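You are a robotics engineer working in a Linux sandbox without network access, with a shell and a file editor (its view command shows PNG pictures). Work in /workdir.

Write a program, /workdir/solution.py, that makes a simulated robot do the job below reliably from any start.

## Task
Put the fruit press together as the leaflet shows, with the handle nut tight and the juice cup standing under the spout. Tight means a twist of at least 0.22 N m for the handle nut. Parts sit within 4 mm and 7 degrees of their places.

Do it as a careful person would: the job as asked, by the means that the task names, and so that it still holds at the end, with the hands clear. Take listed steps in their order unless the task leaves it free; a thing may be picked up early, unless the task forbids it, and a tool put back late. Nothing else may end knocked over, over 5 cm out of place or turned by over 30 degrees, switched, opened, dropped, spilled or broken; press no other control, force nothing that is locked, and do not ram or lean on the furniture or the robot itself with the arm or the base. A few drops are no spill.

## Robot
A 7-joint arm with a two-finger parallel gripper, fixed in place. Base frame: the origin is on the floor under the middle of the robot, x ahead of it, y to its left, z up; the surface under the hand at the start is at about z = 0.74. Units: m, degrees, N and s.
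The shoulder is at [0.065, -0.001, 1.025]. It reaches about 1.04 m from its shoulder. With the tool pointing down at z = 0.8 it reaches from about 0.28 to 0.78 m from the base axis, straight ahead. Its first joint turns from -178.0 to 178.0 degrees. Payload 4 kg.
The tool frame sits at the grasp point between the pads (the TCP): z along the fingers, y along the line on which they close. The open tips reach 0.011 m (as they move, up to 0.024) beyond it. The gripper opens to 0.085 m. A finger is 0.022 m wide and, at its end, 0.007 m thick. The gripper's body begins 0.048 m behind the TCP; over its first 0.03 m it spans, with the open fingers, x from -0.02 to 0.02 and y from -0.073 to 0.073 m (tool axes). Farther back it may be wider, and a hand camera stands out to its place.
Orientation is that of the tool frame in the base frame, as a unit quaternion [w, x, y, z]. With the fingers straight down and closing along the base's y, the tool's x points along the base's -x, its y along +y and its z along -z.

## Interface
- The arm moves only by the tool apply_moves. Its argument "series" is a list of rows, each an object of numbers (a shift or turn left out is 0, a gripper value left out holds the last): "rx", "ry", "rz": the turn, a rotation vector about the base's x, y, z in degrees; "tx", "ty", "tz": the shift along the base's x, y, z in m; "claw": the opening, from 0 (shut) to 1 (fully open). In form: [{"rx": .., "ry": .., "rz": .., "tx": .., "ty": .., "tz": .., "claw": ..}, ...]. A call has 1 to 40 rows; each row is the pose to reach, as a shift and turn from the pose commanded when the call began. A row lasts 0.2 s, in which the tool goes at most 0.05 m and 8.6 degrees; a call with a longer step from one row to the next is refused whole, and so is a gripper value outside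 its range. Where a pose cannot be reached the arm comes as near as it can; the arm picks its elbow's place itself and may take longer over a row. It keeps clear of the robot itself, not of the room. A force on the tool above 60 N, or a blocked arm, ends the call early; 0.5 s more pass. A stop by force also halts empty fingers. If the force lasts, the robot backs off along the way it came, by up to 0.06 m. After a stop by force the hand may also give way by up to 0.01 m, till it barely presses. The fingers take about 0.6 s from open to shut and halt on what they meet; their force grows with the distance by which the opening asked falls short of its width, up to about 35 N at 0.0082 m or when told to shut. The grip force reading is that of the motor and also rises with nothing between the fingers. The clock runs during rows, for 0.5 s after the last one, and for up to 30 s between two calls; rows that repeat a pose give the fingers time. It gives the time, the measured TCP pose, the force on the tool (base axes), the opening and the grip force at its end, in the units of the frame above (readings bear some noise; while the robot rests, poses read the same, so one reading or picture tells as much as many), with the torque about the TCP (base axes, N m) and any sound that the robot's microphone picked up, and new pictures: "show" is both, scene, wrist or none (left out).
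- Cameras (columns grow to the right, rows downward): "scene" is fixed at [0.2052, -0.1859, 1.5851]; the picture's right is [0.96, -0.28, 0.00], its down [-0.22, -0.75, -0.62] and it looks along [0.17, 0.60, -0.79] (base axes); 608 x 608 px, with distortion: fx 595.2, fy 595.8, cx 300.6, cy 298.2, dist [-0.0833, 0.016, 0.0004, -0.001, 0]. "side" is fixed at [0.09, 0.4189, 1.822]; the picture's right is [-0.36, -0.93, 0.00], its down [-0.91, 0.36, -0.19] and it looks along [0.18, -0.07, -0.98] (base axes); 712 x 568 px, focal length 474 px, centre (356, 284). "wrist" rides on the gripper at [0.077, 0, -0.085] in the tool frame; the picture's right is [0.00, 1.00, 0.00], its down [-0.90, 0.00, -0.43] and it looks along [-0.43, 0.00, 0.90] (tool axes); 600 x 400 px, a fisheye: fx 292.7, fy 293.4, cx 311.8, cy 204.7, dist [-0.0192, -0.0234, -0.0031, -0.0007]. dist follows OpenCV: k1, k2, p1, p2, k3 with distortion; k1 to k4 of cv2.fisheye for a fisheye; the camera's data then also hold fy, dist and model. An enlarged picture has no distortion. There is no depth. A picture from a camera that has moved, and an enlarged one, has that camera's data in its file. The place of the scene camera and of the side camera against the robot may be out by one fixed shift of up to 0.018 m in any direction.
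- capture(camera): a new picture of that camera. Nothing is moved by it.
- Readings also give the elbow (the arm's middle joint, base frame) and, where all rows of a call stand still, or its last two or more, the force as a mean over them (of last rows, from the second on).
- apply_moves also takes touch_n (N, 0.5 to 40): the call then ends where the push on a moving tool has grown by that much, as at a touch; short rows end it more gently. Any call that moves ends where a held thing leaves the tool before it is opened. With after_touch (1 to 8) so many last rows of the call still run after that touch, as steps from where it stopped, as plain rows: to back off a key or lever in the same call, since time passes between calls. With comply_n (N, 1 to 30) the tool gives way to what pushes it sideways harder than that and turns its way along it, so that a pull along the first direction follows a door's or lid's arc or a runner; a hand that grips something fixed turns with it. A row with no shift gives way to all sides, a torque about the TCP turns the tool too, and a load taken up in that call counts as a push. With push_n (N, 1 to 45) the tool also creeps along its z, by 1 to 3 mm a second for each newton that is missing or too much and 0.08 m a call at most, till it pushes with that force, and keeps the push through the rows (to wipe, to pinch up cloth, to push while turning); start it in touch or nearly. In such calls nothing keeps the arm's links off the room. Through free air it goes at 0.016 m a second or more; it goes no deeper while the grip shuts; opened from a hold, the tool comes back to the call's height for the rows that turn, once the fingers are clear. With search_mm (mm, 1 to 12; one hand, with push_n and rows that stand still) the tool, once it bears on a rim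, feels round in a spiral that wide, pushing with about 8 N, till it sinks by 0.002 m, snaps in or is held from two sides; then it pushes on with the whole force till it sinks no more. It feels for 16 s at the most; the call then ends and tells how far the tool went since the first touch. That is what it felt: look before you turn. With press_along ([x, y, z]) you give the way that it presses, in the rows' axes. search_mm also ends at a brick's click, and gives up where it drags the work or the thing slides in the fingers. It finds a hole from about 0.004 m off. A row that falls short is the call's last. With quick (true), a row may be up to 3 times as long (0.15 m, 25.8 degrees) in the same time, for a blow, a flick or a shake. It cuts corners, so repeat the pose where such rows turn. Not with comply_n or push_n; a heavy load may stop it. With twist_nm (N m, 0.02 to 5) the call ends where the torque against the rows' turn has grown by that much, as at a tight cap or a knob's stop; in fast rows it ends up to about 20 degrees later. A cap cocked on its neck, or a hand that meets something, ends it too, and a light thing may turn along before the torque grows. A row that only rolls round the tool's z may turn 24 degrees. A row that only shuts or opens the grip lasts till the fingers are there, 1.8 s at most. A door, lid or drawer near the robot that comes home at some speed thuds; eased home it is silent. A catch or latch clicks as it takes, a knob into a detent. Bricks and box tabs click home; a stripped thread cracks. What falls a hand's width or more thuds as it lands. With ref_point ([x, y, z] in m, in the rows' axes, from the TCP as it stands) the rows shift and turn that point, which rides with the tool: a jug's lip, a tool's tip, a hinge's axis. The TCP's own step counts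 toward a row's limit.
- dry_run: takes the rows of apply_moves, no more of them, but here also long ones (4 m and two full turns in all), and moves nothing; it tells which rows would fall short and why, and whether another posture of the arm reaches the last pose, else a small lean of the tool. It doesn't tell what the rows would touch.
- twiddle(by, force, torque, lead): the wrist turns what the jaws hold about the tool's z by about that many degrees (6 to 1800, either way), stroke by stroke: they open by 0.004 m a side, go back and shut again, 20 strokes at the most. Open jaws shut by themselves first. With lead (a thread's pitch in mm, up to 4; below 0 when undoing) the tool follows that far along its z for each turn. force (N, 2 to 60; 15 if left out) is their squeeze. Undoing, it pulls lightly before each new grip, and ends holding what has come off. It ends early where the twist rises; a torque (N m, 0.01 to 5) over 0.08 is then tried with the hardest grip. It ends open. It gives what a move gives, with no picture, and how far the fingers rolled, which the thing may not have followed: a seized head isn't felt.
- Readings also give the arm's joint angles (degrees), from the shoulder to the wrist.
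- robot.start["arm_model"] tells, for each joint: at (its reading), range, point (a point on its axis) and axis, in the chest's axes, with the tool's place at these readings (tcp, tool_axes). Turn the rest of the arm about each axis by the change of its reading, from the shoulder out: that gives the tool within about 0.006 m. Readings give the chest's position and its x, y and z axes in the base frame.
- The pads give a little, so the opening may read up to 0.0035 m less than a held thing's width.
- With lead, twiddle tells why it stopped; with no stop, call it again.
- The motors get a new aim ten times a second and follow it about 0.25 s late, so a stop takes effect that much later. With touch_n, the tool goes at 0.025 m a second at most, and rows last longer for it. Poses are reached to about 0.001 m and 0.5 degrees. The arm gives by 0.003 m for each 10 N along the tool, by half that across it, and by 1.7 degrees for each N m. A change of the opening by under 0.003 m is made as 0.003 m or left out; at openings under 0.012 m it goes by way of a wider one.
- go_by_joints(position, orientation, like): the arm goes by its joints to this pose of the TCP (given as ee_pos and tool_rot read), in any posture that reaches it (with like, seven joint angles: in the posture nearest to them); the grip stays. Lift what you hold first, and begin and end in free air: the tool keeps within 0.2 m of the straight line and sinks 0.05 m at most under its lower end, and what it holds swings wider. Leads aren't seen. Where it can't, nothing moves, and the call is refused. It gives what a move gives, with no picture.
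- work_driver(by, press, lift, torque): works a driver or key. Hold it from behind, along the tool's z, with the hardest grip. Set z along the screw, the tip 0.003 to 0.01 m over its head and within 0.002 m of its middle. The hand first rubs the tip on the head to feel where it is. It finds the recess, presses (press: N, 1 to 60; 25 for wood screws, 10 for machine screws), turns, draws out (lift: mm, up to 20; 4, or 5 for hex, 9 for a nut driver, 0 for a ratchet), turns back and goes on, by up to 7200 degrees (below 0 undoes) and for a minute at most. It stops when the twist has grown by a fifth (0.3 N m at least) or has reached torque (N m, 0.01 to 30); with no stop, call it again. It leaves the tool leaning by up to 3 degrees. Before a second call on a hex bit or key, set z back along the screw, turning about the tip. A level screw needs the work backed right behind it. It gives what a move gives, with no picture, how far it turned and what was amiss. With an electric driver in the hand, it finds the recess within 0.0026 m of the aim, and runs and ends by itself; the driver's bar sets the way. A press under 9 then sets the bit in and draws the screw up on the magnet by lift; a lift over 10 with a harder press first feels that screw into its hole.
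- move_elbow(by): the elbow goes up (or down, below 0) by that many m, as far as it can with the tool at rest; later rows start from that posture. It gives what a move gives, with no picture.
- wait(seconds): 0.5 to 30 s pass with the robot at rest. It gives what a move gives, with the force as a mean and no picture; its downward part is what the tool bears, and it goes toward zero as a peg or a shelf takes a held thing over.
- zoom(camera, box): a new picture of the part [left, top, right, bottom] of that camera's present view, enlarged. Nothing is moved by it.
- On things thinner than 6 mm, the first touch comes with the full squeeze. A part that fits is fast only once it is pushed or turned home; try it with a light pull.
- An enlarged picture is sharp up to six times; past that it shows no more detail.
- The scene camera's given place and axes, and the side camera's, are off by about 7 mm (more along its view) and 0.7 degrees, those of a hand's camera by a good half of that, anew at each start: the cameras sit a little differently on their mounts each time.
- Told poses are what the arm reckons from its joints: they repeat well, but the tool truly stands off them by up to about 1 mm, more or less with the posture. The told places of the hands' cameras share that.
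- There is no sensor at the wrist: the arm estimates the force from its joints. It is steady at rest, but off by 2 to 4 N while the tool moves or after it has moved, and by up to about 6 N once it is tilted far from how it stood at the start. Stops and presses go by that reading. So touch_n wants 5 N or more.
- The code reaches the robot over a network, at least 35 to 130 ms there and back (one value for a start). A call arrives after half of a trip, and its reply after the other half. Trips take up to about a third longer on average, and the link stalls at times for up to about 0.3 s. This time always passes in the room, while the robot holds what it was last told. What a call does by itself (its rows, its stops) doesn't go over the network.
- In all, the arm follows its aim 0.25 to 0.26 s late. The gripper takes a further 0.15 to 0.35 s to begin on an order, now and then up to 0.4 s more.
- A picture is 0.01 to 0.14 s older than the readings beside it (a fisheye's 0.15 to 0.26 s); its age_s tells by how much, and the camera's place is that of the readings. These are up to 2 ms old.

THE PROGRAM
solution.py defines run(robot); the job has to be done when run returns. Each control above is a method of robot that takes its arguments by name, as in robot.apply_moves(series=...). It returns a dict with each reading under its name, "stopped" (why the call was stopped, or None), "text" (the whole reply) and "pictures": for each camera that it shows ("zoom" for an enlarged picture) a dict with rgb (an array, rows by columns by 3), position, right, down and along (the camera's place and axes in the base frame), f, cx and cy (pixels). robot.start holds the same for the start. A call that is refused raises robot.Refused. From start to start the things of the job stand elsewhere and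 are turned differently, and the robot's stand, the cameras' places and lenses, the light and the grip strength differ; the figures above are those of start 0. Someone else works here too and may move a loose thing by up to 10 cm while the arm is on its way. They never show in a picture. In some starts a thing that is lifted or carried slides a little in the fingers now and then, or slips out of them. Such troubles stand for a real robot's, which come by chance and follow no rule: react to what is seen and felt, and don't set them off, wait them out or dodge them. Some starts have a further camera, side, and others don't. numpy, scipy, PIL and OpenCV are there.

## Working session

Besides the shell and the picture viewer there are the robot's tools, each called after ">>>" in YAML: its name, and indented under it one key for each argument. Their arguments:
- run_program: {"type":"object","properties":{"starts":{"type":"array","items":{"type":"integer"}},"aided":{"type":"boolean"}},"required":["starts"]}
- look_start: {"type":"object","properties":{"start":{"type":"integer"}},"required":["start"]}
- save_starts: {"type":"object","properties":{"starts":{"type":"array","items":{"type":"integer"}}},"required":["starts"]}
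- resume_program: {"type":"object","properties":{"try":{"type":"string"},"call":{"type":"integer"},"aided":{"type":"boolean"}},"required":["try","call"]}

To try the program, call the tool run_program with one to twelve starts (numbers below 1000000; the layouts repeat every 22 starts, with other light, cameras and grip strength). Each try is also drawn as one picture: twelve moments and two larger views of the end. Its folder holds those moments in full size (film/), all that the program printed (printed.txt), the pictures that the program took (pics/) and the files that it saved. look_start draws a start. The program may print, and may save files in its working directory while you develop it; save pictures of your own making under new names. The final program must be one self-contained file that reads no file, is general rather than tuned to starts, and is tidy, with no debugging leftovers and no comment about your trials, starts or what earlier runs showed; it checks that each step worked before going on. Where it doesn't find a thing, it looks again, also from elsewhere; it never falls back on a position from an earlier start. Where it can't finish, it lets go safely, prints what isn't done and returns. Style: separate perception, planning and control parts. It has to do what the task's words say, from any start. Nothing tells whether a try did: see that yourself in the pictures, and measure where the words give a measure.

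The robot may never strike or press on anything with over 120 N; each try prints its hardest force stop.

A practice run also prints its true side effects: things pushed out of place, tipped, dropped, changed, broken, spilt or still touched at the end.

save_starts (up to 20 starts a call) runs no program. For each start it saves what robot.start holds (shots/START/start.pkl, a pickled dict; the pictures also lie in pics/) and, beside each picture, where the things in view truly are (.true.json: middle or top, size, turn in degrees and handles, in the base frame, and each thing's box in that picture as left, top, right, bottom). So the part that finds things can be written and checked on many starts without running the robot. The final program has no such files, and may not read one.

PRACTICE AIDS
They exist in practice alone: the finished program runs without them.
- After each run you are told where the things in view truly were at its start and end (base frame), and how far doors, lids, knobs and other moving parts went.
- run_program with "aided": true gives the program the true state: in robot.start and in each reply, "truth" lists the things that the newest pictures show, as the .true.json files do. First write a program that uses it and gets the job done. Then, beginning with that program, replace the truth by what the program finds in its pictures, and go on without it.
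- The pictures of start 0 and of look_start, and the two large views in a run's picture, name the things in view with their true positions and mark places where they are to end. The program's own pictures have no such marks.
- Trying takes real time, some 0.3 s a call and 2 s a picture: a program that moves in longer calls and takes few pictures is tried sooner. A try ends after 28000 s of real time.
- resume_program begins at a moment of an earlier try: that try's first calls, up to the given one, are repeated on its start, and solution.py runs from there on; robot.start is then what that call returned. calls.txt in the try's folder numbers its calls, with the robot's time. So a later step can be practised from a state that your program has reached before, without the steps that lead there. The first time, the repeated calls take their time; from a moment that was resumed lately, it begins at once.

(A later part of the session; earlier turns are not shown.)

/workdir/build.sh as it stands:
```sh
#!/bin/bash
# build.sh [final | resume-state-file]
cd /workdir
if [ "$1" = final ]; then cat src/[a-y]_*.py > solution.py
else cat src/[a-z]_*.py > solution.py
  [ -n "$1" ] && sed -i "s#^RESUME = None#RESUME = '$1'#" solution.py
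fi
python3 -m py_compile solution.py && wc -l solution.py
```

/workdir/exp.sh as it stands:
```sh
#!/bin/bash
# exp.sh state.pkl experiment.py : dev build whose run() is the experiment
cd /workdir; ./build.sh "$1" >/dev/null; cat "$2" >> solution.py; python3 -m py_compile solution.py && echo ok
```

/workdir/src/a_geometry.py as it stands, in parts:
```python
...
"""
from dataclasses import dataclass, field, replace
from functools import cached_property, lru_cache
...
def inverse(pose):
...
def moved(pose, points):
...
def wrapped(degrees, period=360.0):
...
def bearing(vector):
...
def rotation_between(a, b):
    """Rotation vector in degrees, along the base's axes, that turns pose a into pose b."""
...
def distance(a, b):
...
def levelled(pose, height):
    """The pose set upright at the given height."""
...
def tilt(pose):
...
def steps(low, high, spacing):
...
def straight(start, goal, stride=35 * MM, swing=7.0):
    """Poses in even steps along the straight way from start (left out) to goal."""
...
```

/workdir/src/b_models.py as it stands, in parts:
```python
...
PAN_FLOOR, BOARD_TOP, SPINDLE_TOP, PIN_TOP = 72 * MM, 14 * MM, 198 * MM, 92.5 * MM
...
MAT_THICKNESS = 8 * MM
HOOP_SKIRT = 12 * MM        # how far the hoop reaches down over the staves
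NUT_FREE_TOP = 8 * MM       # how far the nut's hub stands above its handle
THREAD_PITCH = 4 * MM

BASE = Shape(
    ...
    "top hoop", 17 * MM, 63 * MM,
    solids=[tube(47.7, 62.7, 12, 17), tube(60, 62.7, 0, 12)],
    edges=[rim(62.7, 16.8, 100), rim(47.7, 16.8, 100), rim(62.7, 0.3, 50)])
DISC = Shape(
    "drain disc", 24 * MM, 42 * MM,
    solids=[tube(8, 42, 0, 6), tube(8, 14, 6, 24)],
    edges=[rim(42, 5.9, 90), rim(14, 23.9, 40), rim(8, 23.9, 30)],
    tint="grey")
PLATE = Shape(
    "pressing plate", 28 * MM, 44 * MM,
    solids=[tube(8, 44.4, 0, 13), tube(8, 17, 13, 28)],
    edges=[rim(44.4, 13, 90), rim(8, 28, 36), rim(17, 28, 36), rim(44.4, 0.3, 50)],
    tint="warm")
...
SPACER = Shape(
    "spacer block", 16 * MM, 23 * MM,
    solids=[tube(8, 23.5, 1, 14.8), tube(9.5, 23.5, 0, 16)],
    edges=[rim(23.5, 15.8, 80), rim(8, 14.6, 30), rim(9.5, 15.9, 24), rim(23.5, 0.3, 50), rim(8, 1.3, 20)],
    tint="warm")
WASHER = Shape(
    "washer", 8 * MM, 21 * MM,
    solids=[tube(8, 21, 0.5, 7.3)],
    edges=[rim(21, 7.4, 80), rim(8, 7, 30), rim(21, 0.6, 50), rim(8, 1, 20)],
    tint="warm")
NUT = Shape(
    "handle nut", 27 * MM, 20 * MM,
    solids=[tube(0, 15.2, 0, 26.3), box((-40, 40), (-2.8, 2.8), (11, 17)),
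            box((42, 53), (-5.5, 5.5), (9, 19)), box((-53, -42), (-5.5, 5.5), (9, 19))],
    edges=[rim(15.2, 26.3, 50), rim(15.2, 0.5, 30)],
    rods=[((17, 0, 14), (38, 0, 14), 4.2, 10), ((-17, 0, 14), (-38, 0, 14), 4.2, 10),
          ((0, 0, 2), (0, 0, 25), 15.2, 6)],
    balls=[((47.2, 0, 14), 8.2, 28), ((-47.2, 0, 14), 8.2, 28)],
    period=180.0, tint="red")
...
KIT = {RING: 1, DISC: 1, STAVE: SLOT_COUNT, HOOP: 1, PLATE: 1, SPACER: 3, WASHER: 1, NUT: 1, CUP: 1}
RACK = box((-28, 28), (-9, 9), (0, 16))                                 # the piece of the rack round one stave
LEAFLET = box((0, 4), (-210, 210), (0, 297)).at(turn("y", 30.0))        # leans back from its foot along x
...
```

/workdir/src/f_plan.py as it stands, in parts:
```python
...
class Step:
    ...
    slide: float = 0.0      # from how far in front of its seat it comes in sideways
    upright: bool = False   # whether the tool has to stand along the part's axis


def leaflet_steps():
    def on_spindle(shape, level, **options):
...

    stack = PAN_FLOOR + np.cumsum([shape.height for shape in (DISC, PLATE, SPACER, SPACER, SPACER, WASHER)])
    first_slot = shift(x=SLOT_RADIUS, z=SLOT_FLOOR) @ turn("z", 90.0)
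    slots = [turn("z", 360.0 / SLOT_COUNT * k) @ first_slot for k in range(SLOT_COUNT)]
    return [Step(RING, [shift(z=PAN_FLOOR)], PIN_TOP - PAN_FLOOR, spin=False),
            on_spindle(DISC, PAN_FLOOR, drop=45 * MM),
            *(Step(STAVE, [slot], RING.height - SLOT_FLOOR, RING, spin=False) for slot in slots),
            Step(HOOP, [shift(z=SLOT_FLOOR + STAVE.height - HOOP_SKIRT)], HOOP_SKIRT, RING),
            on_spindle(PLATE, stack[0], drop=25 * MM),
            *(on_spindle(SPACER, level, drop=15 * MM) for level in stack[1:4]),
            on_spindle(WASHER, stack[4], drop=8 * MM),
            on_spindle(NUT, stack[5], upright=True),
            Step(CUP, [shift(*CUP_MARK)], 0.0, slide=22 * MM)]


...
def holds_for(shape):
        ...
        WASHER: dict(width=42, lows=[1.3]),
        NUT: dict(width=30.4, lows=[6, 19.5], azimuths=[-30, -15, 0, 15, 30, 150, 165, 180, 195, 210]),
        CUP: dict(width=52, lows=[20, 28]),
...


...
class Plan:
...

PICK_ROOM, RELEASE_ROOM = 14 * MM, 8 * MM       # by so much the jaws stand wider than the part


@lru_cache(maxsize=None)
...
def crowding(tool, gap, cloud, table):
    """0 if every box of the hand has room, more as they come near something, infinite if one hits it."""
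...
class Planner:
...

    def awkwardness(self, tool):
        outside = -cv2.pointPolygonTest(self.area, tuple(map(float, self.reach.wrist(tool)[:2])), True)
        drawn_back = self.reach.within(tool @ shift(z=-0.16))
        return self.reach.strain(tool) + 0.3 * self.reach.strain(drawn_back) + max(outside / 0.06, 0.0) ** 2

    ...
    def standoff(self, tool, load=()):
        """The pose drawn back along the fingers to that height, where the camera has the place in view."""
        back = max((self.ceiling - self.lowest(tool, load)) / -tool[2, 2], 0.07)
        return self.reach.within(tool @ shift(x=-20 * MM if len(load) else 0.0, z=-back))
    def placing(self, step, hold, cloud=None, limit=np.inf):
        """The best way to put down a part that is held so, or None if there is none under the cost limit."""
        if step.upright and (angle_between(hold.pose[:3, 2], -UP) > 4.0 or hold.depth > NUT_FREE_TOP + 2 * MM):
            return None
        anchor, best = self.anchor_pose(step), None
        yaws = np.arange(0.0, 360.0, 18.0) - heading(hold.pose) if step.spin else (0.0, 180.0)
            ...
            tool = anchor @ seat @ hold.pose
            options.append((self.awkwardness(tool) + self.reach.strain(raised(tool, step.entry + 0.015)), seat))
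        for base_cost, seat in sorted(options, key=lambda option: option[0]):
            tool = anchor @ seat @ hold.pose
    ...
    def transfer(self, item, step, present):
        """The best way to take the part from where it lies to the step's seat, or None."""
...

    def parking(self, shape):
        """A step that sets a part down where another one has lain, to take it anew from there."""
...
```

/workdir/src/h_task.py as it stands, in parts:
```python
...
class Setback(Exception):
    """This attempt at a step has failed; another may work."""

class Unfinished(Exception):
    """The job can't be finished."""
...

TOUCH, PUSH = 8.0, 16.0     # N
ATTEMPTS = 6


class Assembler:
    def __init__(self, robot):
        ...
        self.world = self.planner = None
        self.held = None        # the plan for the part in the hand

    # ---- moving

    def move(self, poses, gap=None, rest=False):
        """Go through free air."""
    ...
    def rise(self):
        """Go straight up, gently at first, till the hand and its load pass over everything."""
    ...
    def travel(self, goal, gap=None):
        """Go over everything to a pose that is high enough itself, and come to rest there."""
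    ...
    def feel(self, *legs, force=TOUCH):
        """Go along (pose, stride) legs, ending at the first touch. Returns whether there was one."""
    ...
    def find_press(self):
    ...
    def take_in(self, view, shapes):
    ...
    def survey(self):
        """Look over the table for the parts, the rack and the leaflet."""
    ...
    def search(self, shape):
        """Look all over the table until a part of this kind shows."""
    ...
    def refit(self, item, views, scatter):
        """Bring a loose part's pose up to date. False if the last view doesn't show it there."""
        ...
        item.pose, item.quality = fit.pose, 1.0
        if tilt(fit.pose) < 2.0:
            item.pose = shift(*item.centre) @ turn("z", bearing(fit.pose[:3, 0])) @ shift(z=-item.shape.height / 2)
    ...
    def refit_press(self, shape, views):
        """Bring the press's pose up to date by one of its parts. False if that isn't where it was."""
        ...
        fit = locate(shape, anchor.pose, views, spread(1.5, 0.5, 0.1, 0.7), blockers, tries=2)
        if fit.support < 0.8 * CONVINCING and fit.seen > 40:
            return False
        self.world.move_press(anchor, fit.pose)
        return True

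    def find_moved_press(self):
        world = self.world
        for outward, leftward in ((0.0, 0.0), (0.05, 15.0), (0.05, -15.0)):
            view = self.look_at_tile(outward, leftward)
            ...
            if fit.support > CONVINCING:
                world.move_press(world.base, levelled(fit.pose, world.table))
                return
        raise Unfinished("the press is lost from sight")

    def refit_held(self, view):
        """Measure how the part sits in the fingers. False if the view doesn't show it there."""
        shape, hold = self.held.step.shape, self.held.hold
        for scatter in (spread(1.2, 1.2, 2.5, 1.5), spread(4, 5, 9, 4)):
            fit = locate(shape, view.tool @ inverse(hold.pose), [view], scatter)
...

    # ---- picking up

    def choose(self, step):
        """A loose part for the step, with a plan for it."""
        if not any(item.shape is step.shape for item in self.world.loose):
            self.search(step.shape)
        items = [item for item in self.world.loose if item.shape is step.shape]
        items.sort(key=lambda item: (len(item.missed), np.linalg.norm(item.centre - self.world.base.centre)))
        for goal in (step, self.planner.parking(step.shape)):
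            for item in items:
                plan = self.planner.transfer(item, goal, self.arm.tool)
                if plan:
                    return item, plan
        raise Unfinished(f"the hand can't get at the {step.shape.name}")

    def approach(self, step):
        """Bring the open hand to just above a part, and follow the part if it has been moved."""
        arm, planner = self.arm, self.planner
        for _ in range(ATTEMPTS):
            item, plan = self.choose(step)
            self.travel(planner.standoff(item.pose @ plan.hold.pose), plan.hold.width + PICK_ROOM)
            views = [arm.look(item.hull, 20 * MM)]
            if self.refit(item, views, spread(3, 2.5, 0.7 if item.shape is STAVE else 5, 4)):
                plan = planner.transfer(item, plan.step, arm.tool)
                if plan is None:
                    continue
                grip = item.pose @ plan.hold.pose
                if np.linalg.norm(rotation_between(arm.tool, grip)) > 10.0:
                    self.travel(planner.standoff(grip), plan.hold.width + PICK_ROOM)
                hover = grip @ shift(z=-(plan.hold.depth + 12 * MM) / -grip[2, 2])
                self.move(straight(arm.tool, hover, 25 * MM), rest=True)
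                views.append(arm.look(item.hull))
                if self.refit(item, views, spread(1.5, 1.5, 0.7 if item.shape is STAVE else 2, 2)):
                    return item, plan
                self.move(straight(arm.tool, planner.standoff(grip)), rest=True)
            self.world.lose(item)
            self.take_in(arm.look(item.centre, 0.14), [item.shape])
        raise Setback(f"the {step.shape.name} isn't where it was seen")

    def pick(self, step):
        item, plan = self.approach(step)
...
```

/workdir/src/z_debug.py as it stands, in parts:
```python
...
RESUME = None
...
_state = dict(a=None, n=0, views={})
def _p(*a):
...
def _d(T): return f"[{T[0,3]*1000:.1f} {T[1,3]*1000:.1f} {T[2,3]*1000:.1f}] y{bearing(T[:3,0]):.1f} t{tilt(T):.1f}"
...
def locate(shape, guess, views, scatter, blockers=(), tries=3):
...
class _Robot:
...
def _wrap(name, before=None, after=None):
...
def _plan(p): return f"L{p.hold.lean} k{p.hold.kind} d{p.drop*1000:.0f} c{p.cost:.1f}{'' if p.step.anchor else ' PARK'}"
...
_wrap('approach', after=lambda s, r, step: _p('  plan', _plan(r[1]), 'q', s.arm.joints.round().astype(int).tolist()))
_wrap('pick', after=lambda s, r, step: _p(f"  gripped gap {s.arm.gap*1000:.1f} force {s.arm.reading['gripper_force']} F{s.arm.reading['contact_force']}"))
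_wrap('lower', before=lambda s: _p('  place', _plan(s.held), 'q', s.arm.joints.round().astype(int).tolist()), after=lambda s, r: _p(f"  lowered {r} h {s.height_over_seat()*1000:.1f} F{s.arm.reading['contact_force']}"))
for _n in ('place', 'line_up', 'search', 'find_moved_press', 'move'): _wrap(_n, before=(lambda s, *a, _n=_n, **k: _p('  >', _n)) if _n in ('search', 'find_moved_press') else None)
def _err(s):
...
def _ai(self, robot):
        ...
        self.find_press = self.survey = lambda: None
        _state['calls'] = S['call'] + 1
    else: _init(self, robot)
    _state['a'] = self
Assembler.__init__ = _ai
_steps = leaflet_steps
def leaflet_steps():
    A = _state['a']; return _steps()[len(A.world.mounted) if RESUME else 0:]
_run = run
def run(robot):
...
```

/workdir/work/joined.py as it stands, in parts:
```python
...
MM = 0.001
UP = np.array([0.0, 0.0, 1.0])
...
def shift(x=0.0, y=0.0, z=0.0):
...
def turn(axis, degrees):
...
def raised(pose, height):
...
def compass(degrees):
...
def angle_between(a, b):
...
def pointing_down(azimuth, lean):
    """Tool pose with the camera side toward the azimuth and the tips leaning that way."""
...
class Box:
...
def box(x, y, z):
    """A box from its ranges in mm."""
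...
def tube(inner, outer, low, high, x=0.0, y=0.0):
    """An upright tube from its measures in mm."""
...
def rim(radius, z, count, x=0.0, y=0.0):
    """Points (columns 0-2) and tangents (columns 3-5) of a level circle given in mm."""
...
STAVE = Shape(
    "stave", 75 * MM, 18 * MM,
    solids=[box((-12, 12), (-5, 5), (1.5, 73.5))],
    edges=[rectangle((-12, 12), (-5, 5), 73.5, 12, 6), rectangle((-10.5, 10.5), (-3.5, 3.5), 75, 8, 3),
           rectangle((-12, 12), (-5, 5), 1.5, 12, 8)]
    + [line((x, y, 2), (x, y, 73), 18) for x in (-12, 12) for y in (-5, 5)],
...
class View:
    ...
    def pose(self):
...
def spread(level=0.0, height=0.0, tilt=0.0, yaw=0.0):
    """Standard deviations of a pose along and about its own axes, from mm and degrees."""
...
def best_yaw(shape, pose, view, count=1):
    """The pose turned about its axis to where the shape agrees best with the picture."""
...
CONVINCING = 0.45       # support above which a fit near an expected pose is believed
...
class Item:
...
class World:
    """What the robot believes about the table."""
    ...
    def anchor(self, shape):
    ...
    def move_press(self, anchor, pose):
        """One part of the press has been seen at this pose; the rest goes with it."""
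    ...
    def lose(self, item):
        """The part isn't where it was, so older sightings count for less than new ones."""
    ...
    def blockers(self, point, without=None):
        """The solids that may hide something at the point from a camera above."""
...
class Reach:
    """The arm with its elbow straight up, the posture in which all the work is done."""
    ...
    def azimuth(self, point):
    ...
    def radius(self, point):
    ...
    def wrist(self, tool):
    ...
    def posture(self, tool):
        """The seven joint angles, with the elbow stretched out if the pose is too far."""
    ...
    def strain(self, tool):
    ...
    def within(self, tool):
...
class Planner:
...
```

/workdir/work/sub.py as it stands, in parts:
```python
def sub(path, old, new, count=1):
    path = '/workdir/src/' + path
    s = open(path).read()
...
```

```bash
cd /workdir/work; cat > e1.py <<'E'
from sub import sub
B='b_models.py'
sub(B,'''HOOP_SKIRT = 12 * MM        # how far the hoop reaches down over the staves
NUT_FREE_TOP = 8 * MM       # how far the nut's hub stands above its handle
THREAD_PITCH = 4 * MM
''','''HOOP_SKIRT = 14.3 * MM      # how far the hoop reaches down over the staves
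THREAD_LEAD_IN = 5 * MM     # how far the nut slips over the spindle before the threads meet
THREAD_PITCH = 2 * MM
''')
sub(B,'solids=[tube(47.7, 62.7, 12, 17), tube(60, 62.7, 0, 12)]','solids=[tube(47.7, 62.7, 14.3, 17), tube(60, 62.7, 0, 14.3)]')
sub(B,'''solids=[tube(8, 42, 0, 6), tube(8, 14, 6, 24)],
    edges=[rim(42, 5.9, 90)''','''solids=[tube(8, 41.6, 0, 6), tube(8, 14, 6, 24)],
    edges=[rim(41.6, 5.9, 90)''')
sub(B,'''    solids=[tube(8, 21, 0.5, 7.3)],
    edges=[rim(21, 7.4, 80), rim(8, 7, 30), rim(21, 0.6, 50), rim(8, 1, 20)],''','''    solids=[tube(8, 20.9, 0.5, 7.3)],
    edges=[rim(20.9, 7.4, 80), rim(8, 7, 30), rim(20.9, 0.6, 50), rim(8, 1, 20)],''')
sub(B,'''    solids=[tube(0, 15.2, 0, 26.3), box((-40, 40), (-2.8, 2.8), (11, 17)),
            box((42, 53), (-5.5, 5.5), (9, 19)), box((-53, -42), (-5.5, 5.5), (9, 19))],
    edges=[rim(15.2, 26.3, 50), rim(15.2, 0.5, 30)],
    rods=[((17, 0, 14), (38, 0, 14), 4.2, 10), ((-17, 0, 14), (-38, 0, 14), 4.2, 10),
          ((0, 0, 2), (0, 0, 25), 15.2, 6)],
    balls=[((47.2, 0, 14), 8.2, 28), ((-47.2, 0, 14), 8.2, 28)],''','''    solids=[tube(0, 15.5, 0, 26.8), box((-41, 41), (-2.8, 2.8), (11.3, 17.3)),
            box((42.5, 53.5), (-5.5, 5.5), (9.3, 19.3)), box((-53.5, -42.5), (-5.5, 5.5), (9.3, 19.3))],
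    edges=[rim(15.5, 26.8, 50), rim(15.5, 0.5, 30)],
    rods=[((17, 0, 14.3), (39, 0, 14.3), 4.3, 10), ((-17, 0, 14.3), (-39, 0, 14.3), 4.3, 10),
          ((0, 0, 2), (0, 0, 25), 15.5, 6)],
    balls=[((48, 0, 14.3), 8.35, 28), ((-48, 0, 14.3), 8.35, 28)],''')
sub(B,'''RACK = box(''','''STACK = PAN_FLOOR + np.cumsum([0.0] + [part.height for part in (DISC, PLATE, SPACER, SPACER, SPACER, WASHER)])
RACK = box(''')
P='f_plan.py'
sub(P,'''    upright: bool = False   # whether the tool has to stand along the part's axis
''','''    twist: float = 0.0      # how far it is turned clockwise into a thread before it is let go
''')
sub(P,'''    stack = PAN_FLOOR + np.cumsum([shape.height for shape in (DISC, PLATE, SPACER, SPACER, SPACER, WASHER)])
''','')
sub(P,'''            on_spindle(DISC, PAN_FLOOR, drop=45 * MM),''','''            on_spindle(DISC, STACK[0], drop=45 * MM),''')
sub(P,'''            on_spindle(PLATE, stack[0], drop=25 * MM),
            *(on_spindle(SPACER, level, drop=15 * MM) for level in stack[1:4]),
            on_spindle(WASHER, stack[4], drop=8 * MM),
            on_spindle(NUT, stack[5], upright=True),''','''            on_spindle(PLATE, STACK[1], drop=25 * MM),
            *(on_spindle(SPACER, level, drop=15 * MM) for level in STACK[2:5]),
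            on_spindle(WASHER, STACK[5], drop=8 * MM),
            on_spindle(NUT, SPINDLE_TOP - THREAD_LEAD_IN, twist=80.0),''')
sub(P,'lows=[6, 19.5]','lows=[6]')
sub(P,'''        if step.upright and (angle_between(hold.pose[:3, 2], -UP) > 4.0 or hold.depth > NUT_FREE_TOP + 2 * MM):
            return None
''','')
sub(P,'''            options.append((self.awkwardness(tool) + self.reach.strain(raised(tool, step.entry + 0.015)), seat))
''','''            cost = self.awkwardness(tool) + self.reach.strain(raised(tool, step.entry + 0.015))
            if step.twist:
                cost += sum(self.awkwardness(anchor @ seat @ turn("z", -share * step.twist) @ hold.pose) / 2
                            for share in (0.5, 1.0))
            options.append((cost, seat))
''')
sub(P,'''    def parking(self, shape):''','''    def stroke(self, nut):
        """The best way to turn the nut farther down the spindle in one go, or None."""
        cloud, options = self.world.cloud(nut.centre), []
        for hold in holds_for(NUT):
            costs = []
            while len(costs) < 28 and sum(costs[-1:]) < np.inf:
                costs.append(self.awkwardness(nut.pose @ turn("z", -10.0 * len(costs)) @ hold.pose))
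            options += [(max(costs[:count + 1]) + abs(hold.lean) / 25 - count / 8, 10.0 * count, hold)
                        for count in range(4, len(costs))]
        for cost, twist, hold in sorted(options, key=lambda option: option[0]):
            if cost + crowding(nut.pose @ hold.pose, hold.width + PICK_ROOM, cloud, self.world.table) < np.inf:
                return Plan(Step(NUT, [], 0.0, twist=twist), hold, nut.pose, 0.0, cost)
        return None

    def parking(self, shape):''')
E
python3 e1.py && cat > t7.py <<'E'
from dev import *
def load(path):
    S=pickle.load(open(path,'rb')); names={k.name:k for k in KIT}
    R=Reach.__new__(Reach); R.__dict__.update(S['reach'])
    W=World(S['base']); W.table=S['table']
    for key in ('mounted','loose','vacated'): setattr(W,key,[Item(names[n],p,q) for n,p,q in S[key]])
    W.fixtures=[Box(*b) for b in S['fixtures']]; P=Planner(W,R); P.area=S['area']
    return W,R,P
if __name__=='__main__':
  for s,out in ((0,0),(3,0),(7,0),(10,0),(7,.05),(7,.1)):
    W,R,P=load(f'../runs/011_start{s}/state18.pkl'); step=leaflet_steps()[18]
    if out: W.move_press(W.base,shift(*(out*compass(R.azimuth(W.base.centre))))@W.base.pose)
    nut=[i for i in W.loose if i.shape is NUT][0]
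    t=time.time(); p=P.transfer(nut,step,shift(.3,.3,1.1)@pointing_down(45,0))
    print(s,'r',round(R.radius(W.base.centre),3),p and (p.hold.kind,round(p.cost,2),R.posture(W.base.pose@p.seat@p.hold.pose).round()),round(time.time()-t,1))
    nut.pose=W.base.pose@p.seat@turn('z',-80); W.loose.remove(nut); W.mounted.append(nut); o=[]
    for k in range(5):
        t=time.time(); q=P.stroke(nut)
        o.append(f"{q.hold.kind[0]}/{q.hold.kind[3]} {q.step.twist:.0f} c{q.cost:.1f} j7 {R.posture(nut.pose@q.hold.pose)[6]:.0f} {time.time()-t:.1f}s"); nut.pose=nut.pose@turn('z',-q.step.twist)
    print('   ',' | '.join(o))
E
python3 t7.py
```

```text
0 r 0.487 ((10, 6, 0.0, -30), np.float64(0.76), array([58., 22.,  0., 96., -6., 54., 30.])) 0.2
    0/150 250 c-2.3 j7 124 0.1s | 0/30 230 c-2.2 j7 114 0.1s | 0/210 170 c-1.6 j7 64 0.1s | 0/30 180 c-1.7 j7 74 0.1s | 0/210 180 c-1.7 j7 74 0.1s
3 r 0.621 ((35, 6, 0.0, 210), np.float64(1.81), array([ 42.,  29.,   0.,  94., -40.,  35.,  68.])) 0.0
    20/-30 130 c-0.4 j7 84 0.1s | 10/30 40 c0.2 j7 -2 0.1s | 10/150 160 c-0.3 j7 85 0.1s | 10/210 40 c0.6 j7 -25 0.0s | 10/-30 120 c-0.4 j7 65 0.1s
7 r 0.645 ((20, 6, 0.0, -30), np.float64(0.93), array([ 54.,  36.,   0.,  73., -12.,  53.,  34.])) 0.1
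    10/30 40 c0.3 j7 4 0.1s | 10/150 160 c-0.2 j7 89 0.0s | 20/210 40 c0.6 j7 -24 0.1s | 20/-30 120 c-0.2 j7 78 0.1s | 10/30 40 c0.3 j7 4 0.1s
10 r 0.487 ((10, 6, 0.0, -30), np.float64(0.68), array([51., 23.,  0., 94., -8., 56., 48.])) 0.0
    0/150 270 c-2.2 j7 139 0.1s | 0/30 220 c-2.1 j7 109 0.1s | 0/210 180 c-1.6 j7 69 0.1s | 0/30 180 c-1.6 j7 69 0.1s | 0/210 180 c-1.6 j7 69 0.1s
7 r 0.695 ((20, 6, 0.0, -30), np.float64(1.08), array([ 52.,  47.,   0.,  53., -16.,  67.,  53.])) 0.1
    20/30 60 c0.2 j7 29 0.1s | 35/150 160 c2.1 j7 95 0.0s | 27/210 40 c1.0 j7 -31 0.0s | 20/-30 120 c0.2 j7 73 0.1s | 20/30 40 c0.4 j7 2 0.1s
7 r 0.745 ((27, 6, 0.0, -30), np.float64(1.32), array([ 50.,  52.,   0.,  46., -22.,  66.,  57.])) 0.1Traceback (most recent call last):
  File "/workdir/work/t7.py", line 19, in <module>
    o.append(f"{q.hold.kind[0]}/{q.hold.kind[3]} {q.step.twist:.0f} c{q.cost:.1f} j7 {R.posture(nut.pose@q.hold.pose)[6]:.0f} {time.time()-t:.1f}s"); nut.pose=nut.pose@turn('z',-q.step.twist)
                ^^^^^^
AttributeError: 'NoneType' object has no attribute 'hold'
```

```bash
cd /workdir/work; cat > e2.py <<'E'
from sub import sub
P='f_plan.py'
sub(P,'''    def awkwardness(self, tool):
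        outside = -cv2.pointPolygonTest(self.area, tuple(map(float, self.reach.wrist(tool)[:2])), True)
        drawn_back = self.reach.within(tool @ shift(z=-0.16))''','''    def awkwardness(self, tool, retreat=0.16):
        """How hard the pose and the way back from it are for the arm, and how far the wrist strays."""
        outside = -cv2.pointPolygonTest(self.area, tuple(map(float, self.reach.wrist(tool)[:2])), True)
        drawn_back = self.reach.within(tool @ shift(z=-retreat))''')
sub(P,'''self.awkwardness(anchor @ seat @ turn("z", -share * step.twist) @ hold.pose) / 2''','''self.awkwardness(anchor @ seat @ turn("z", -share * step.twist) @ hold.pose, LOOK_BACK) / 2''')
sub(P,'''turn("z", -10.0 * len(costs)) @ hold.pose))''','''turn("z", -10.0 * len(costs)) @ hold.pose, LOOK_BACK))''')
sub(P,'for count in range(4, len(costs))]','for count in range(1, len(costs))]')
sub(P,'''/ -tool[2, 2], 0.07)''','''/ -tool[2, 2], LOOK_BACK)''')
sub(P,'''the jaws stand wider than the part
''','''the jaws stand wider than the part
LOOK_BACK = 70 * MM                             # so far at least the hand stands back to look at a part
''')
E
python3 e2.py; python3 t7.py
```

```text
0 r 0.487 ((10, 6, 0.0, -30), np.float64(0.7), array([58., 22.,  0., 96., -6., 54., 30.])) 0.2
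    0/150 250 c-2.4 j7 124 0.2s | 0/30 230 c-2.3 j7 114 0.2s | 0/210 170 c-1.7 j7 64 0.1s | 0/30 180 c-1.8 j7 74 0.2s | 0/210 180 c-1.8 j7 74 0.2s
3 r 0.621 ((35, 6, 0.0, 210), np.float64(1.8), array([ 42.,  29.,   0.,  94., -40.,  35.,  68.])) 0.0
    0/30 260 c-2.0 j7 128 0.1s | 0/210 150 c-1.1 j7 48 0.1s | 0/30 180 c-1.5 j7 78 0.1s | 0/210 180 c-1.5 j7 78 0.1s | 0/30 180 c-1.5 j7 78 0.1s
7 r 0.645 ((20, 6, 0.0, -30), np.float64(0.86), array([ 54.,  36.,   0.,  73., -12.,  53.,  34.])) 0.1
    0/150 250 c-1.5 j7 124 0.1s | 0/30 230 c-1.4 j7 114 0.1s | 10/210 130 c-0.8 j7 70 0.1s | 0/30 230 c-1.4 j7 114 0.2s | 10/210 130 c-0.8 j7 70 0.1s
10 r 0.487 ((10, 6, 0.0, -30), np.float64(0.63), array([53., 22.,  0., 96., -5., 53., 26.])) 0.0
    0/165 270 c-2.4 j7 136 0.2s | 0/30 200 c-2.1 j7 91 0.2s | 0/210 180 c-1.8 j7 71 0.2s | 0/30 180 c-1.8 j7 71 0.2s | 0/210 180 c-1.8 j7 71 0.1s
7 r 0.695 ((20, 6, 0.0, -30), np.float64(0.96), array([ 54.,  44.,   0.,  60., -11.,  59.,  32.])) 0.1
    20/30 50 c0.3 j7 5 0.1s | 35/150 140 c0.5 j7 93 0.0s | 20/210 40 c0.4 j7 -9 0.1s | 35/-30 140 c0.5 j7 93 0.0s | 20/30 40 c0.4 j7 -9 0.1s
7 r 0.745 ((27, 6, 0.0, -30), np.float64(1.3), array([ 50.,  52.,   0.,  46., -22.,  66.,  57.])) 0.1
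    20/30 50 c0.3 j7 27 0.1s | 27/30 20 c1.0 j7 -42 0.0s | 35/30 10 c1.6 j7 -73 0.0s | 35/150 120 c0.6 j7 80 0.0s | 20/210 30 c0.5 j7 2 0.0s
```

```bash
cd /workdir/work; cp -r ../src ../src_bak1; cat > e3.py <<'E'
from sub import sub
H='h_task.py'
s=open('/workdir/src/'+H).read()
head=s[:s.index('    # ---- picking up')]
tail='''    # ---- picking up

    def choose(self, step):
        """A loose part for the step, with a plan for it."""
        if not any(item.shape is step.shape for item in self.world.loose):
            self.search(step.shape)
        items = [item for item in self.world.loose if item.shape is step.shape]
        items.sort(key=lambda item: (len(item.missed), np.linalg.norm(item.centre - self.world.base.centre)))
        for goal in (step, self.planner.parking(step.shape)):
            for item in items:
                plan = self.planner.transfer(item, goal, self.arm.tool)
                if plan:
                    return item, plan
        raise Unfinished(f"the hand can't get at the {step.shape.name}")

    def approach(self, item, plan, replan):
        """Bring the open hand to just above a part, looking at it twice on the way. Returns the final plan."""
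        arm, planner, name = self.arm, self.planner, item.shape.name
        self.travel(planner.standoff(item.pose @ plan.hold.pose), plan.hold.width + PICK_ROOM)
        views = [arm.look(item.hull, 20 * MM)]
        if not self.refit(item, views, spread(3, 2.5, 0.7 if item.shape is STAVE else 5, 4)):
            raise Missing(f"the {name} isn't where it was seen")
        plan = replan()
        if plan is None:
            raise Setback(f"the {name} can't be taken as planned")
        grip = item.pose @ plan.hold.pose
        if np.linalg.norm(rotation_between(arm.tool, grip)) > 10.0:
            self.travel(planner.standoff(grip), plan.hold.width + PICK_ROOM)
        hover = grip @ shift(z=-(plan.hold.depth + 12 * MM) / -grip[2, 2])
        self.move(straight(arm.tool, hover, 25 * MM), plan.hold.width + PICK_ROOM, rest=True)
        views.append(arm.look(item.hull))
        if not self.refit(item, views, spread(1.5, 1.5, 0.7 if item.shape is STAVE else 2, 2)):
            self.move(straight(arm.tool, planner.standoff(grip)), rest=True)
            raise Missing(f"the {name} isn't where it was seen")
        return plan

    def grip(self, item, hold):
        """Go down over the part and close on it. Returns the hold as it has turned out."""
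        arm, grip = self.arm, item.pose @ hold.pose
        above = grip @ shift(z=-(hold.depth + 4 * MM) / -grip[2, 2])
        if self.feel((above, 5 * MM), (grip @ shift(z=-4 * MM), 4 * MM), (grip, 2 * MM)):
            if distance(arm.tool, grip) > 0.4 * hold.depth:
                raise Setback(f"the fingers met something on the way down to the {item.shape.name}")
            self.move([arm.tool @ shift(z=-1.5 * MM)])
        arm.set_gap(0.0)
        if not -5 * MM < arm.gap - hold.width < 3 * MM:
            arm.set_gap(hold.width + PICK_ROOM)
            raise Setback(f"the fingers didn't close on the {item.shape.name}")
        pose = inverse(item.pose) @ arm.tool
        return replace(hold, pose=pose @ shift(y=(inverse(pose) @ hold.pose)[1, 3]))    # the jaws centre the part

    def pick(self, step):
        item, plan = self.choose(step)
        try:
            plan = self.approach(item, plan, lambda: self.planner.transfer(item, plan.step, self.arm.tool))
        except Missing:
            self.world.lose(item)
            self.take_in(self.arm.look(item.centre, 0.14), [item.shape])
            raise
        item.missed.append(item.pose @ plan.hold.pose)
        self.held = replace(plan, hold=self.grip(item, plan.hold))
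        self.world.loose.remove(item)
        self.world.vacated.append(item)

    # ---- putting down

    def seat_pose(self):
        return self.planner.anchor_pose(self.held.step) @ self.held.seat

    def tool_over_seat(self, height=0.0):
        """The tool pose that has the held part this high above its seat."""
        return raised(self.seat_pose(), height) @ self.held.hold.pose

    def height_over_seat(self):
        return self.arm.tool[2, 3] - self.tool_over_seat()[2, 3]

    def outside(self, tool):
        """The pose moved out in front of the press by as much as the step's part slides in."""
        return shift(*(-self.held.step.slide * self.planner.anchor_pose(self.held.step)[:3, 1])) @ tool

    def look_at_seat(self, earlier=()):
        """Measure the held part, then the press. Returns the view of that, or None if it isn't where it was."""
        step = self.held.step
        if not self.refit_held():
            raise Setback(f"it isn't clear how the {step.shape.name} sits in the hand")
        view = self.arm.look(moved(self.world.anchor(step.anchor).pose, step.anchor.edges[0][::5, :3]), 4 * MM)
        return view if self.refit_press(step.anchor, [*earlier, view]) else None

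    def line_up(self):
        """Bring the held part to just above where it goes in."""
        step = self.held.step
        for _ in range(4):
            self.travel(self.planner.standoff(self.tool_over_seat(), self.load))
            planned = self.tool_over_seat()
            view = self.look_at_seat()
            if view is None:
                self.find_moved_press()
            now = self.tool_over_seat()
            if distance(planned, now) > 3 * MM or np.linalg.norm(rotation_between(planned, now)) > 3.0:
                self.held = self.planner.placing(step, self.held.hold) or self.held
            if view is None or np.linalg.norm(rotation_between(self.arm.tool, self.tool_over_seat())) > 20.0:
                continue
            hover = self.outside(self.tool_over_seat(step.entry + HOVER))
            above = raised(hover, max(self.arm.tool[2, 3] - hover[2, 3] - 15 * MM, 0.0))
            self.move(straight(self.arm.tool, self.reach.within(above), 20 * MM)
                      + straight(self.reach.within(above), hover, 20 * MM), rest=True)
            if self.look_at_seat([view]):
                return
        raise Setback(f"the {step.shape.name} couldn't be lined up")

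    def lower(self):
        """Take the part down into its seat. False if it is held up on the way."""
        step, drop = self.held.step, self.held.drop
        end = drop if drop else -2 * MM
        legs = [(step.entry + 4 * MM, 3 * MM), (step.entry - 5 * MM, 1.5 * MM), (end + 5 * MM, 5 * MM)]
        legs = [leg for leg in legs if leg[0] > end + 4 * MM] + [(end, 1.5 * MM)]
        self.move([self.tool_over_seat(step.entry + HOVER)])
        self.feel(*((self.tool_over_seat(height), stride) for height, stride in legs), force=PUSH)
        return self.height_over_seat() < drop + 3.5 * MM

    def slide_in(self):
        """Touch down in front of the seat and skim sideways into it. False if something is in the way."""
        self.feel((self.outside(self.tool_over_seat(4 * MM)), 3 * MM),
                  (self.outside(self.tool_over_seat(-3 * MM)), 1.5 * MM))
        skim = self.height_over_seat() + 1.5 * MM
        if skim > 5 * MM or self.feel((self.outside(self.tool_over_seat(skim)), 2 * MM),
                                      (self.tool_over_seat(skim), 3 * MM)):
            return False
        self.feel((self.tool_over_seat(skim - 2.5 * MM), 1.5 * MM))
        return True

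    def let_go(self):
        plan, self.held = self.held, None
        self.arm.set_gap(plan.hold.width + RELEASE_ROOM)

    def set_aside(self):
        """Stand the held part on a free spot of the table, or else back where it was taken from."""
        if self.held.step.anchor:
            parking = self.planner.parking(self.held.step.shape)
            self.held = (self.planner.placing(parking, self.held.hold)
                         or replace(self.held, step=parking, seat=self.world.vacated[-1].pose))
        self.travel(self.planner.standoff(self.tool_over_seat(), self.load))
        self.refit_held()
        self.move(straight(self.arm.tool, self.reach.within(self.tool_over_seat(0.08)), 20 * MM))
        self.feel((self.tool_over_seat(10 * MM), 5 * MM), (self.tool_over_seat(-8 * MM), 1.5 * MM))
        self.world.loose.append(Item(self.held.step.shape, self.arm.tool @ inverse(self.held.hold.pose)))
        self.let_go()

    def place(self):
        """Put the held part in its seat, and see that it sits there."""
        step = self.held.step
        for _ in range(3):
            self.line_up()
            if self.slide_in() if step.slide else self.lower():
                break
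            print(f"The {step.shape.name} was held up {self.height_over_seat() / MM:.0f} mm above its seat.")
        else:
            raise Setback(f"the {step.shape.name} doesn't go in")
        item = Item(step.shape, self.seat_pose())
        if step.twist:
            self.wind(item, step.twist)
        self.let_go()
        fit = self.inspect(item)
        found = Item(item.shape, fit.pose)
        offset = (found.centre - item.centre) * [1, 1, 0.6]
        if fit.support < 0.5 or np.linalg.norm(offset) > 3 * MM or tilt(fit.pose) > 6.0:
            self.world.loose += [found] * (fit.support > CONVINCING)
            raise Setback(f"the {item.shape.name} doesn't sit in its place")
        self.world.mounted.append(item)

    def inspect(self, item):
        """Draw the hand back and measure a part that it has just let go of."""
        self.travel(self.planner.standoff(self.arm.tool))
        view = self.arm.look(item.hull, 25 * MM)
        if item.shape is NUT:
            item.pose = best_yaw(NUT, item.pose, view)[0]
        return locate(item.shape, item.pose, [view], spread(1, 1, 1.5, 1.5), self.world.blockers(item.centre, item))

    # ---- screwing the nut down

    def travel_left(self, nut):
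        return nut.pose[2, 3] - self.world.table - STACK[-1]

    def wind(self, nut, angle):
        """Turn the gripped nut clockwise, leaning on it lightly. Returns whether the twist stopped it."""
        start, hold = nut.pose, inverse(nut.pose) @ self.arm.tool
        turns = steps(0.0, angle, 8.0 if self.travel_left(nut) > 3 * MM else 2.5)[1:]
        poses = [raised(start @ turn("z", -by), -THREAD_PITCH * by / 360) for by in turns]
        stopped = self.arm.follow([raised(pose, -1.2 * MM) @ hold for pose in poses], twist_nm=TIGHTENING)
        nut.pose = min(poses, key=lambda pose: np.linalg.norm(rotation_between(pose @ hold, self.arm.tool)))
        return bool(stopped)

    def stroke(self, nut):
        """Turn the nut on by one grip. Returns whether it stood still against the full twist."""
        plan = self.planner.stroke(nut)
        if plan is None:
            raise Unfinished("the hand can't get at the handle nut")
        plan = self.approach(nut, plan, lambda: self.planner.stroke(nut))
        self.grip(nut, plan.hold)
        before = nut.pose
        resisted = self.wind(nut, plan.step.twist)
        self.arm.set_gap(plan.hold.width + PICK_ROOM)
        if resisted or self.travel_left(nut) < 1.5 * MM:
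            self.inspect(nut)
        return resisted and abs(wrapped(bearing(nut.pose[:3, 0]) - bearing(before[:3, 0]), NUT.period)) < 10.0

    def tighten(self):
        nut = self.world.anchor(NUT)
        for _ in range(STROKES):
            try:
                if self.stroke(nut):
                    if self.travel_left(nut) > 3 * MM:
                        raise Unfinished("the handle nut jams before it is down")
                    return
            except Setback as setback:
                print(f"Trying again: {setback}.")
                nut.pose = best_yaw(NUT, nut.pose, self.find_moved_press())[0]
        raise Unfinished("the handle nut doesn't get tight")

    # ---- the job

    def carry_out(self, step):
        for _ in range(ATTEMPTS):
            try:
                if self.held:
                    self.set_aside()
                self.pick(step)
                if self.held.step is step:
                    return self.place()
            except Setback as setback:
                print(f"Trying again: {setback}.")
        raise Unfinished(f"the {step.shape.name} couldn't be put in its place")

    def assemble(self):
        self.find_press()
        self.survey()
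        while self.to_do:
            self.carry_out(self.to_do[0])
            if self.to_do[0].shape is NUT:
                self.tighten()
            self.to_do.pop(0)

    def withdraw(self):
        """Put down whatever is in the hand, and take the hand clear."""
        with suppress(Setback, self.arm.robot.Refused):
            if self.held:
                self.set_aside()
        with suppress(Setback, self.arm.robot.Refused):
            if self.held:
                self.feel((raised(self.arm.tool, self.world.table - self.planner.lowest(self.arm.tool, self.load)), 4 * MM))
                self.let_go()
            if self.planner:
                self.move(straight(self.arm.tool, self.planner.standoff(self.arm.tool), 10 * MM))
                self.rise()


def run(robot):
    assembler = Assembler(robot)
    try:
        assembler.assemble()
        print("The press is assembled, the handle nut is tight and the cup stands under the spout.")
    except (Unfinished, Setback, robot.Refused) as reason:
        print(f"Stopped: {reason}.")
        print("Not done:", ", ".join(step.shape.name for step in assembler.to_do))
    assembler.withdraw()
'''
open('/workdir/src/'+H,'w').write(head+tail)
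sub(H,'''class Unfinished(Exception):''','''class Missing(Setback):
    """A part isn't where it was last seen."""


class Unfinished(Exception):''')
sub(H,'''TOUCH, PUSH = 8.0, 16.0     # N
ATTEMPTS = 6
''','''TOUCH, PUSH = 8.0, 16.0     # N
TIGHTENING = 0.6            # N m; the 0.22 asked for, and a margin for the noise of the arm's reading
HOVER = 9 * MM              # so far above its guide a part waits for the last look
ATTEMPTS, STROKES = 10, 60
''')
sub(H,'''        self.held = None        # the plan for the part in the hand
''','''        self.held = None        # the plan for the part in the hand
        self.to_do = leaflet_steps()
''')
sub(H,'''        if fit.support < 0.8 * CONVINCING and fit.seen > 40:
            return False
        self.world.move_press(anchor, fit.pose)
        return True
''','''        if fit.seen < 40:       # the hand and its load hide it, so the last look still stands
            return len(views) > 1
        if fit.support > 0.8 * CONVINCING:
            self.world.move_press(anchor, fit.pose)
        return fit.support > 0.8 * CONVINCING
''')
sub(H,'''    def find_moved_press(self):
''','''    def find_moved_press(self):
        """Look for the press round where it stood. Returns the view that shows it."""
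''')
sub(H,'''levelled(fit.pose, world.table))
                return
''','''levelled(fit.pose, world.table))
                return view
''')
sub(H,'''    def refit_held(self, view):
        """Measure how the part sits in the fingers. False if the view doesn't show it there."""
        shape, hold = self.held.step.shape, self.held.hold
''','''    def refit_held(self):
        """Measure how the part sits in the fingers. False if the picture doesn't show it there."""
        shape, hold = self.held.step.shape, self.held.hold
        view = self.arm.look(moved(self.arm.tool, self.load[0]), 6 * MM)
''')
sub('a_geometry.py','from dataclasses','from contextlib import suppress\nfrom dataclasses')
Z='z_debug.py'
sub(Z,'''after=lambda s, r, step: _p('  plan', _plan(r[1]), 'q\'''','''after=lambda s, r, *a: _p('  plan', _plan(r), 'tw', r.step.twist, 'q\'''')
sub(Z,'''_wrap('pick', after=lambda s, r, step: _p(''','''_wrap('wind', after=lambda s, r, nut, a: _p(f"  wound {a} {r} left {s.travel_left(nut)*1000:.1f} yaw {bearing(nut.pose[:3,0]):.0f} F{s.arm.reading['contact_force']} M{s.arm.reading['moment']} q{s.arm.joints.round().astype(int).tolist()} gap {s.arm.gap*1000:.1f}"))
_wrap('grip', after=lambda s, r, *a: _p(''')
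sub(Z,"for _n in ('place', 'line_up', 'search', 'find_moved_press', 'move'): _wrap(_n, before=(lambda s, *a, _n=_n, **k: _p('  >', _n)) if _n in ('search', 'find_moved_press') else None)",
"for _n in ('place', 'line_up', 'search', 'find_moved_press', 'move', 'set_aside', 'pick', 'tighten', 'withdraw'): _wrap(_n, before=(lambda s, *a, _n=_n, **k: _p('  >', _n)) if _n in ('search', 'find_moved_press', 'set_aside', 'tighten') else None)")
sub(Z,'''        _state['calls'] = S['call'] + 1
''','''        _state['calls'] = S['call'] + 1
        self.to_do = leaflet_steps()[len(W.mounted):]
''')
sub(Z,'''_steps = leaflet_steps
def leaflet_steps():
    A = _state['a']; return _steps()[len(A.world.mounted) if RESUME else 0:]
''','')
E
python3 e3.py; cd ..; ./build.sh /workdir/runs/011_start7/state18.pkl; grep -n "STEP 18" runs/011_start7/log.txt
```

```text
1844 solution.py
293:[783|c388] STEP 18 handle nut
```

```bash
cd /workdir/work; python3 - <<'E'
from sub import sub
sub('h_task.py','        if tilt(fit.pose) < 2.0:','        if tilt(fit.pose) < 2.0 or item in self.world.mounted:')
E
cat > x_nut6.py <<'E'

def run(robot):
    A = Assembler(_Robot(robot)); W = A.world
    try:
        W.loose = [i for i in W.loose if i.shape is not NUT]
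        item = Item(NUT, shift(.2962, .426, .933) @ turn('z', 97))
        A.wind(item, 80); A.arm.set_gap(.04); print(_d(A.inspect(item).pose)); W.mounted.append(item)
        A.tighten(); A.to_do.pop(0)
        print(_d(A.inspect(item).pose))
        A.carry_out(A.to_do[0]); A.withdraw()
    except Exception: _p(_tb.format_exc()); raise
E
cd ..; ./exp.sh /workdir/runs/011_start0/state18.pkl work/x_nut6.py
```

```text
ok
```

>>> resume_program:
  try: "011_start0"
  call: 386

```text
start 0: the program ran to its end; ended at 1200 s after 181 calls; force stops 0; side effects: none; picture: runs/018_start0/film.png
truly, at the start (base frame, m): press base middle [0.318, 0.452, 0.839], turned 139.0 degrees; socket ring middle [0.148, 0.788, 0.756], turned -50.0 degrees; top hoop middle [0.005, 0.677, 0.756], turned 0.0 degrees; stave middle [0.364, 0.251, 0.785], turned -45.0 degrees; stave middle [0.403, 0.212, 0.785], turned -45.0 degrees; stave middle [0.442, 0.173, 0.785], turned -45.0 degrees; stave middle [0.481, 0.134, 0.785], turned -45.0 degrees; stave middle [0.52, 0.095, 0.785], turned -45.0 degrees; stave middle [0.41, 0.297, 0.785], turned -45.0 degrees; stave middle [0.449, 0.258, 0.785], turned -45.0 degrees; stave middle [0.488, 0.219, 0.785], turned -45.0 degrees; stave middle [0.527, 0.18, 0.785], turned -45.0 degrees; stave middle [0.566, 0.141, 0.785], turned -45.0 degrees; drain disc middle [0.1, 0.538, 0.76], turned -32.0 degrees; pressing plate middle [0.204, 0.603, 0.762], turned 133.0 degrees; spacer block middle [0.376, 0.169, 0.755], turned -40.0 degrees
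truly, at the end (base frame, m): press base middle [0.318, 0.452, 0.839], turned 139.0 degrees; socket ring middle [0.295, 0.425, 0.82], turned -41.0 degrees; top hoop middle [0.296, 0.425, 0.884], turned -12.0 degrees; stave middle [0.243, 0.429, 0.852], turned 85.0 degrees; stave middle [0.275, 0.378, 0.852], turned -23.0 degrees; stave middle [0.335, 0.391, 0.852], turned 49.0 degrees; stave middle [0.34, 0.452, 0.852], turned 122.0 degrees; stave middle [0.283, 0.476, 0.852], turned 13.0 degrees; stave middle [0.255, 0.459, 0.852], turned -131.0 degrees; stave middle [0.251, 0.398, 0.852], turned 121.0 degrees; stave middle [0.307, 0.375, 0.852], turned 13.0 degrees; stave middle [0.347, 0.421, 0.852], turned 85.0 degrees; stave middle [0.315, 0.473, 0.852], turned -23.0 degrees; pressing plate middle [0.296, 0.426, 0.85], turned 154.0 degrees; spacer block middle [0.296, 0.427, 0.888], turned 72.0 degrees; spacer block middle [0.296, 0.427, 0.904], turned -138.0 degrees
[295.9 425.9 930.0] y16.7 t1.0
[296.1 425.5 919.2] y-113.2 t0.7
```

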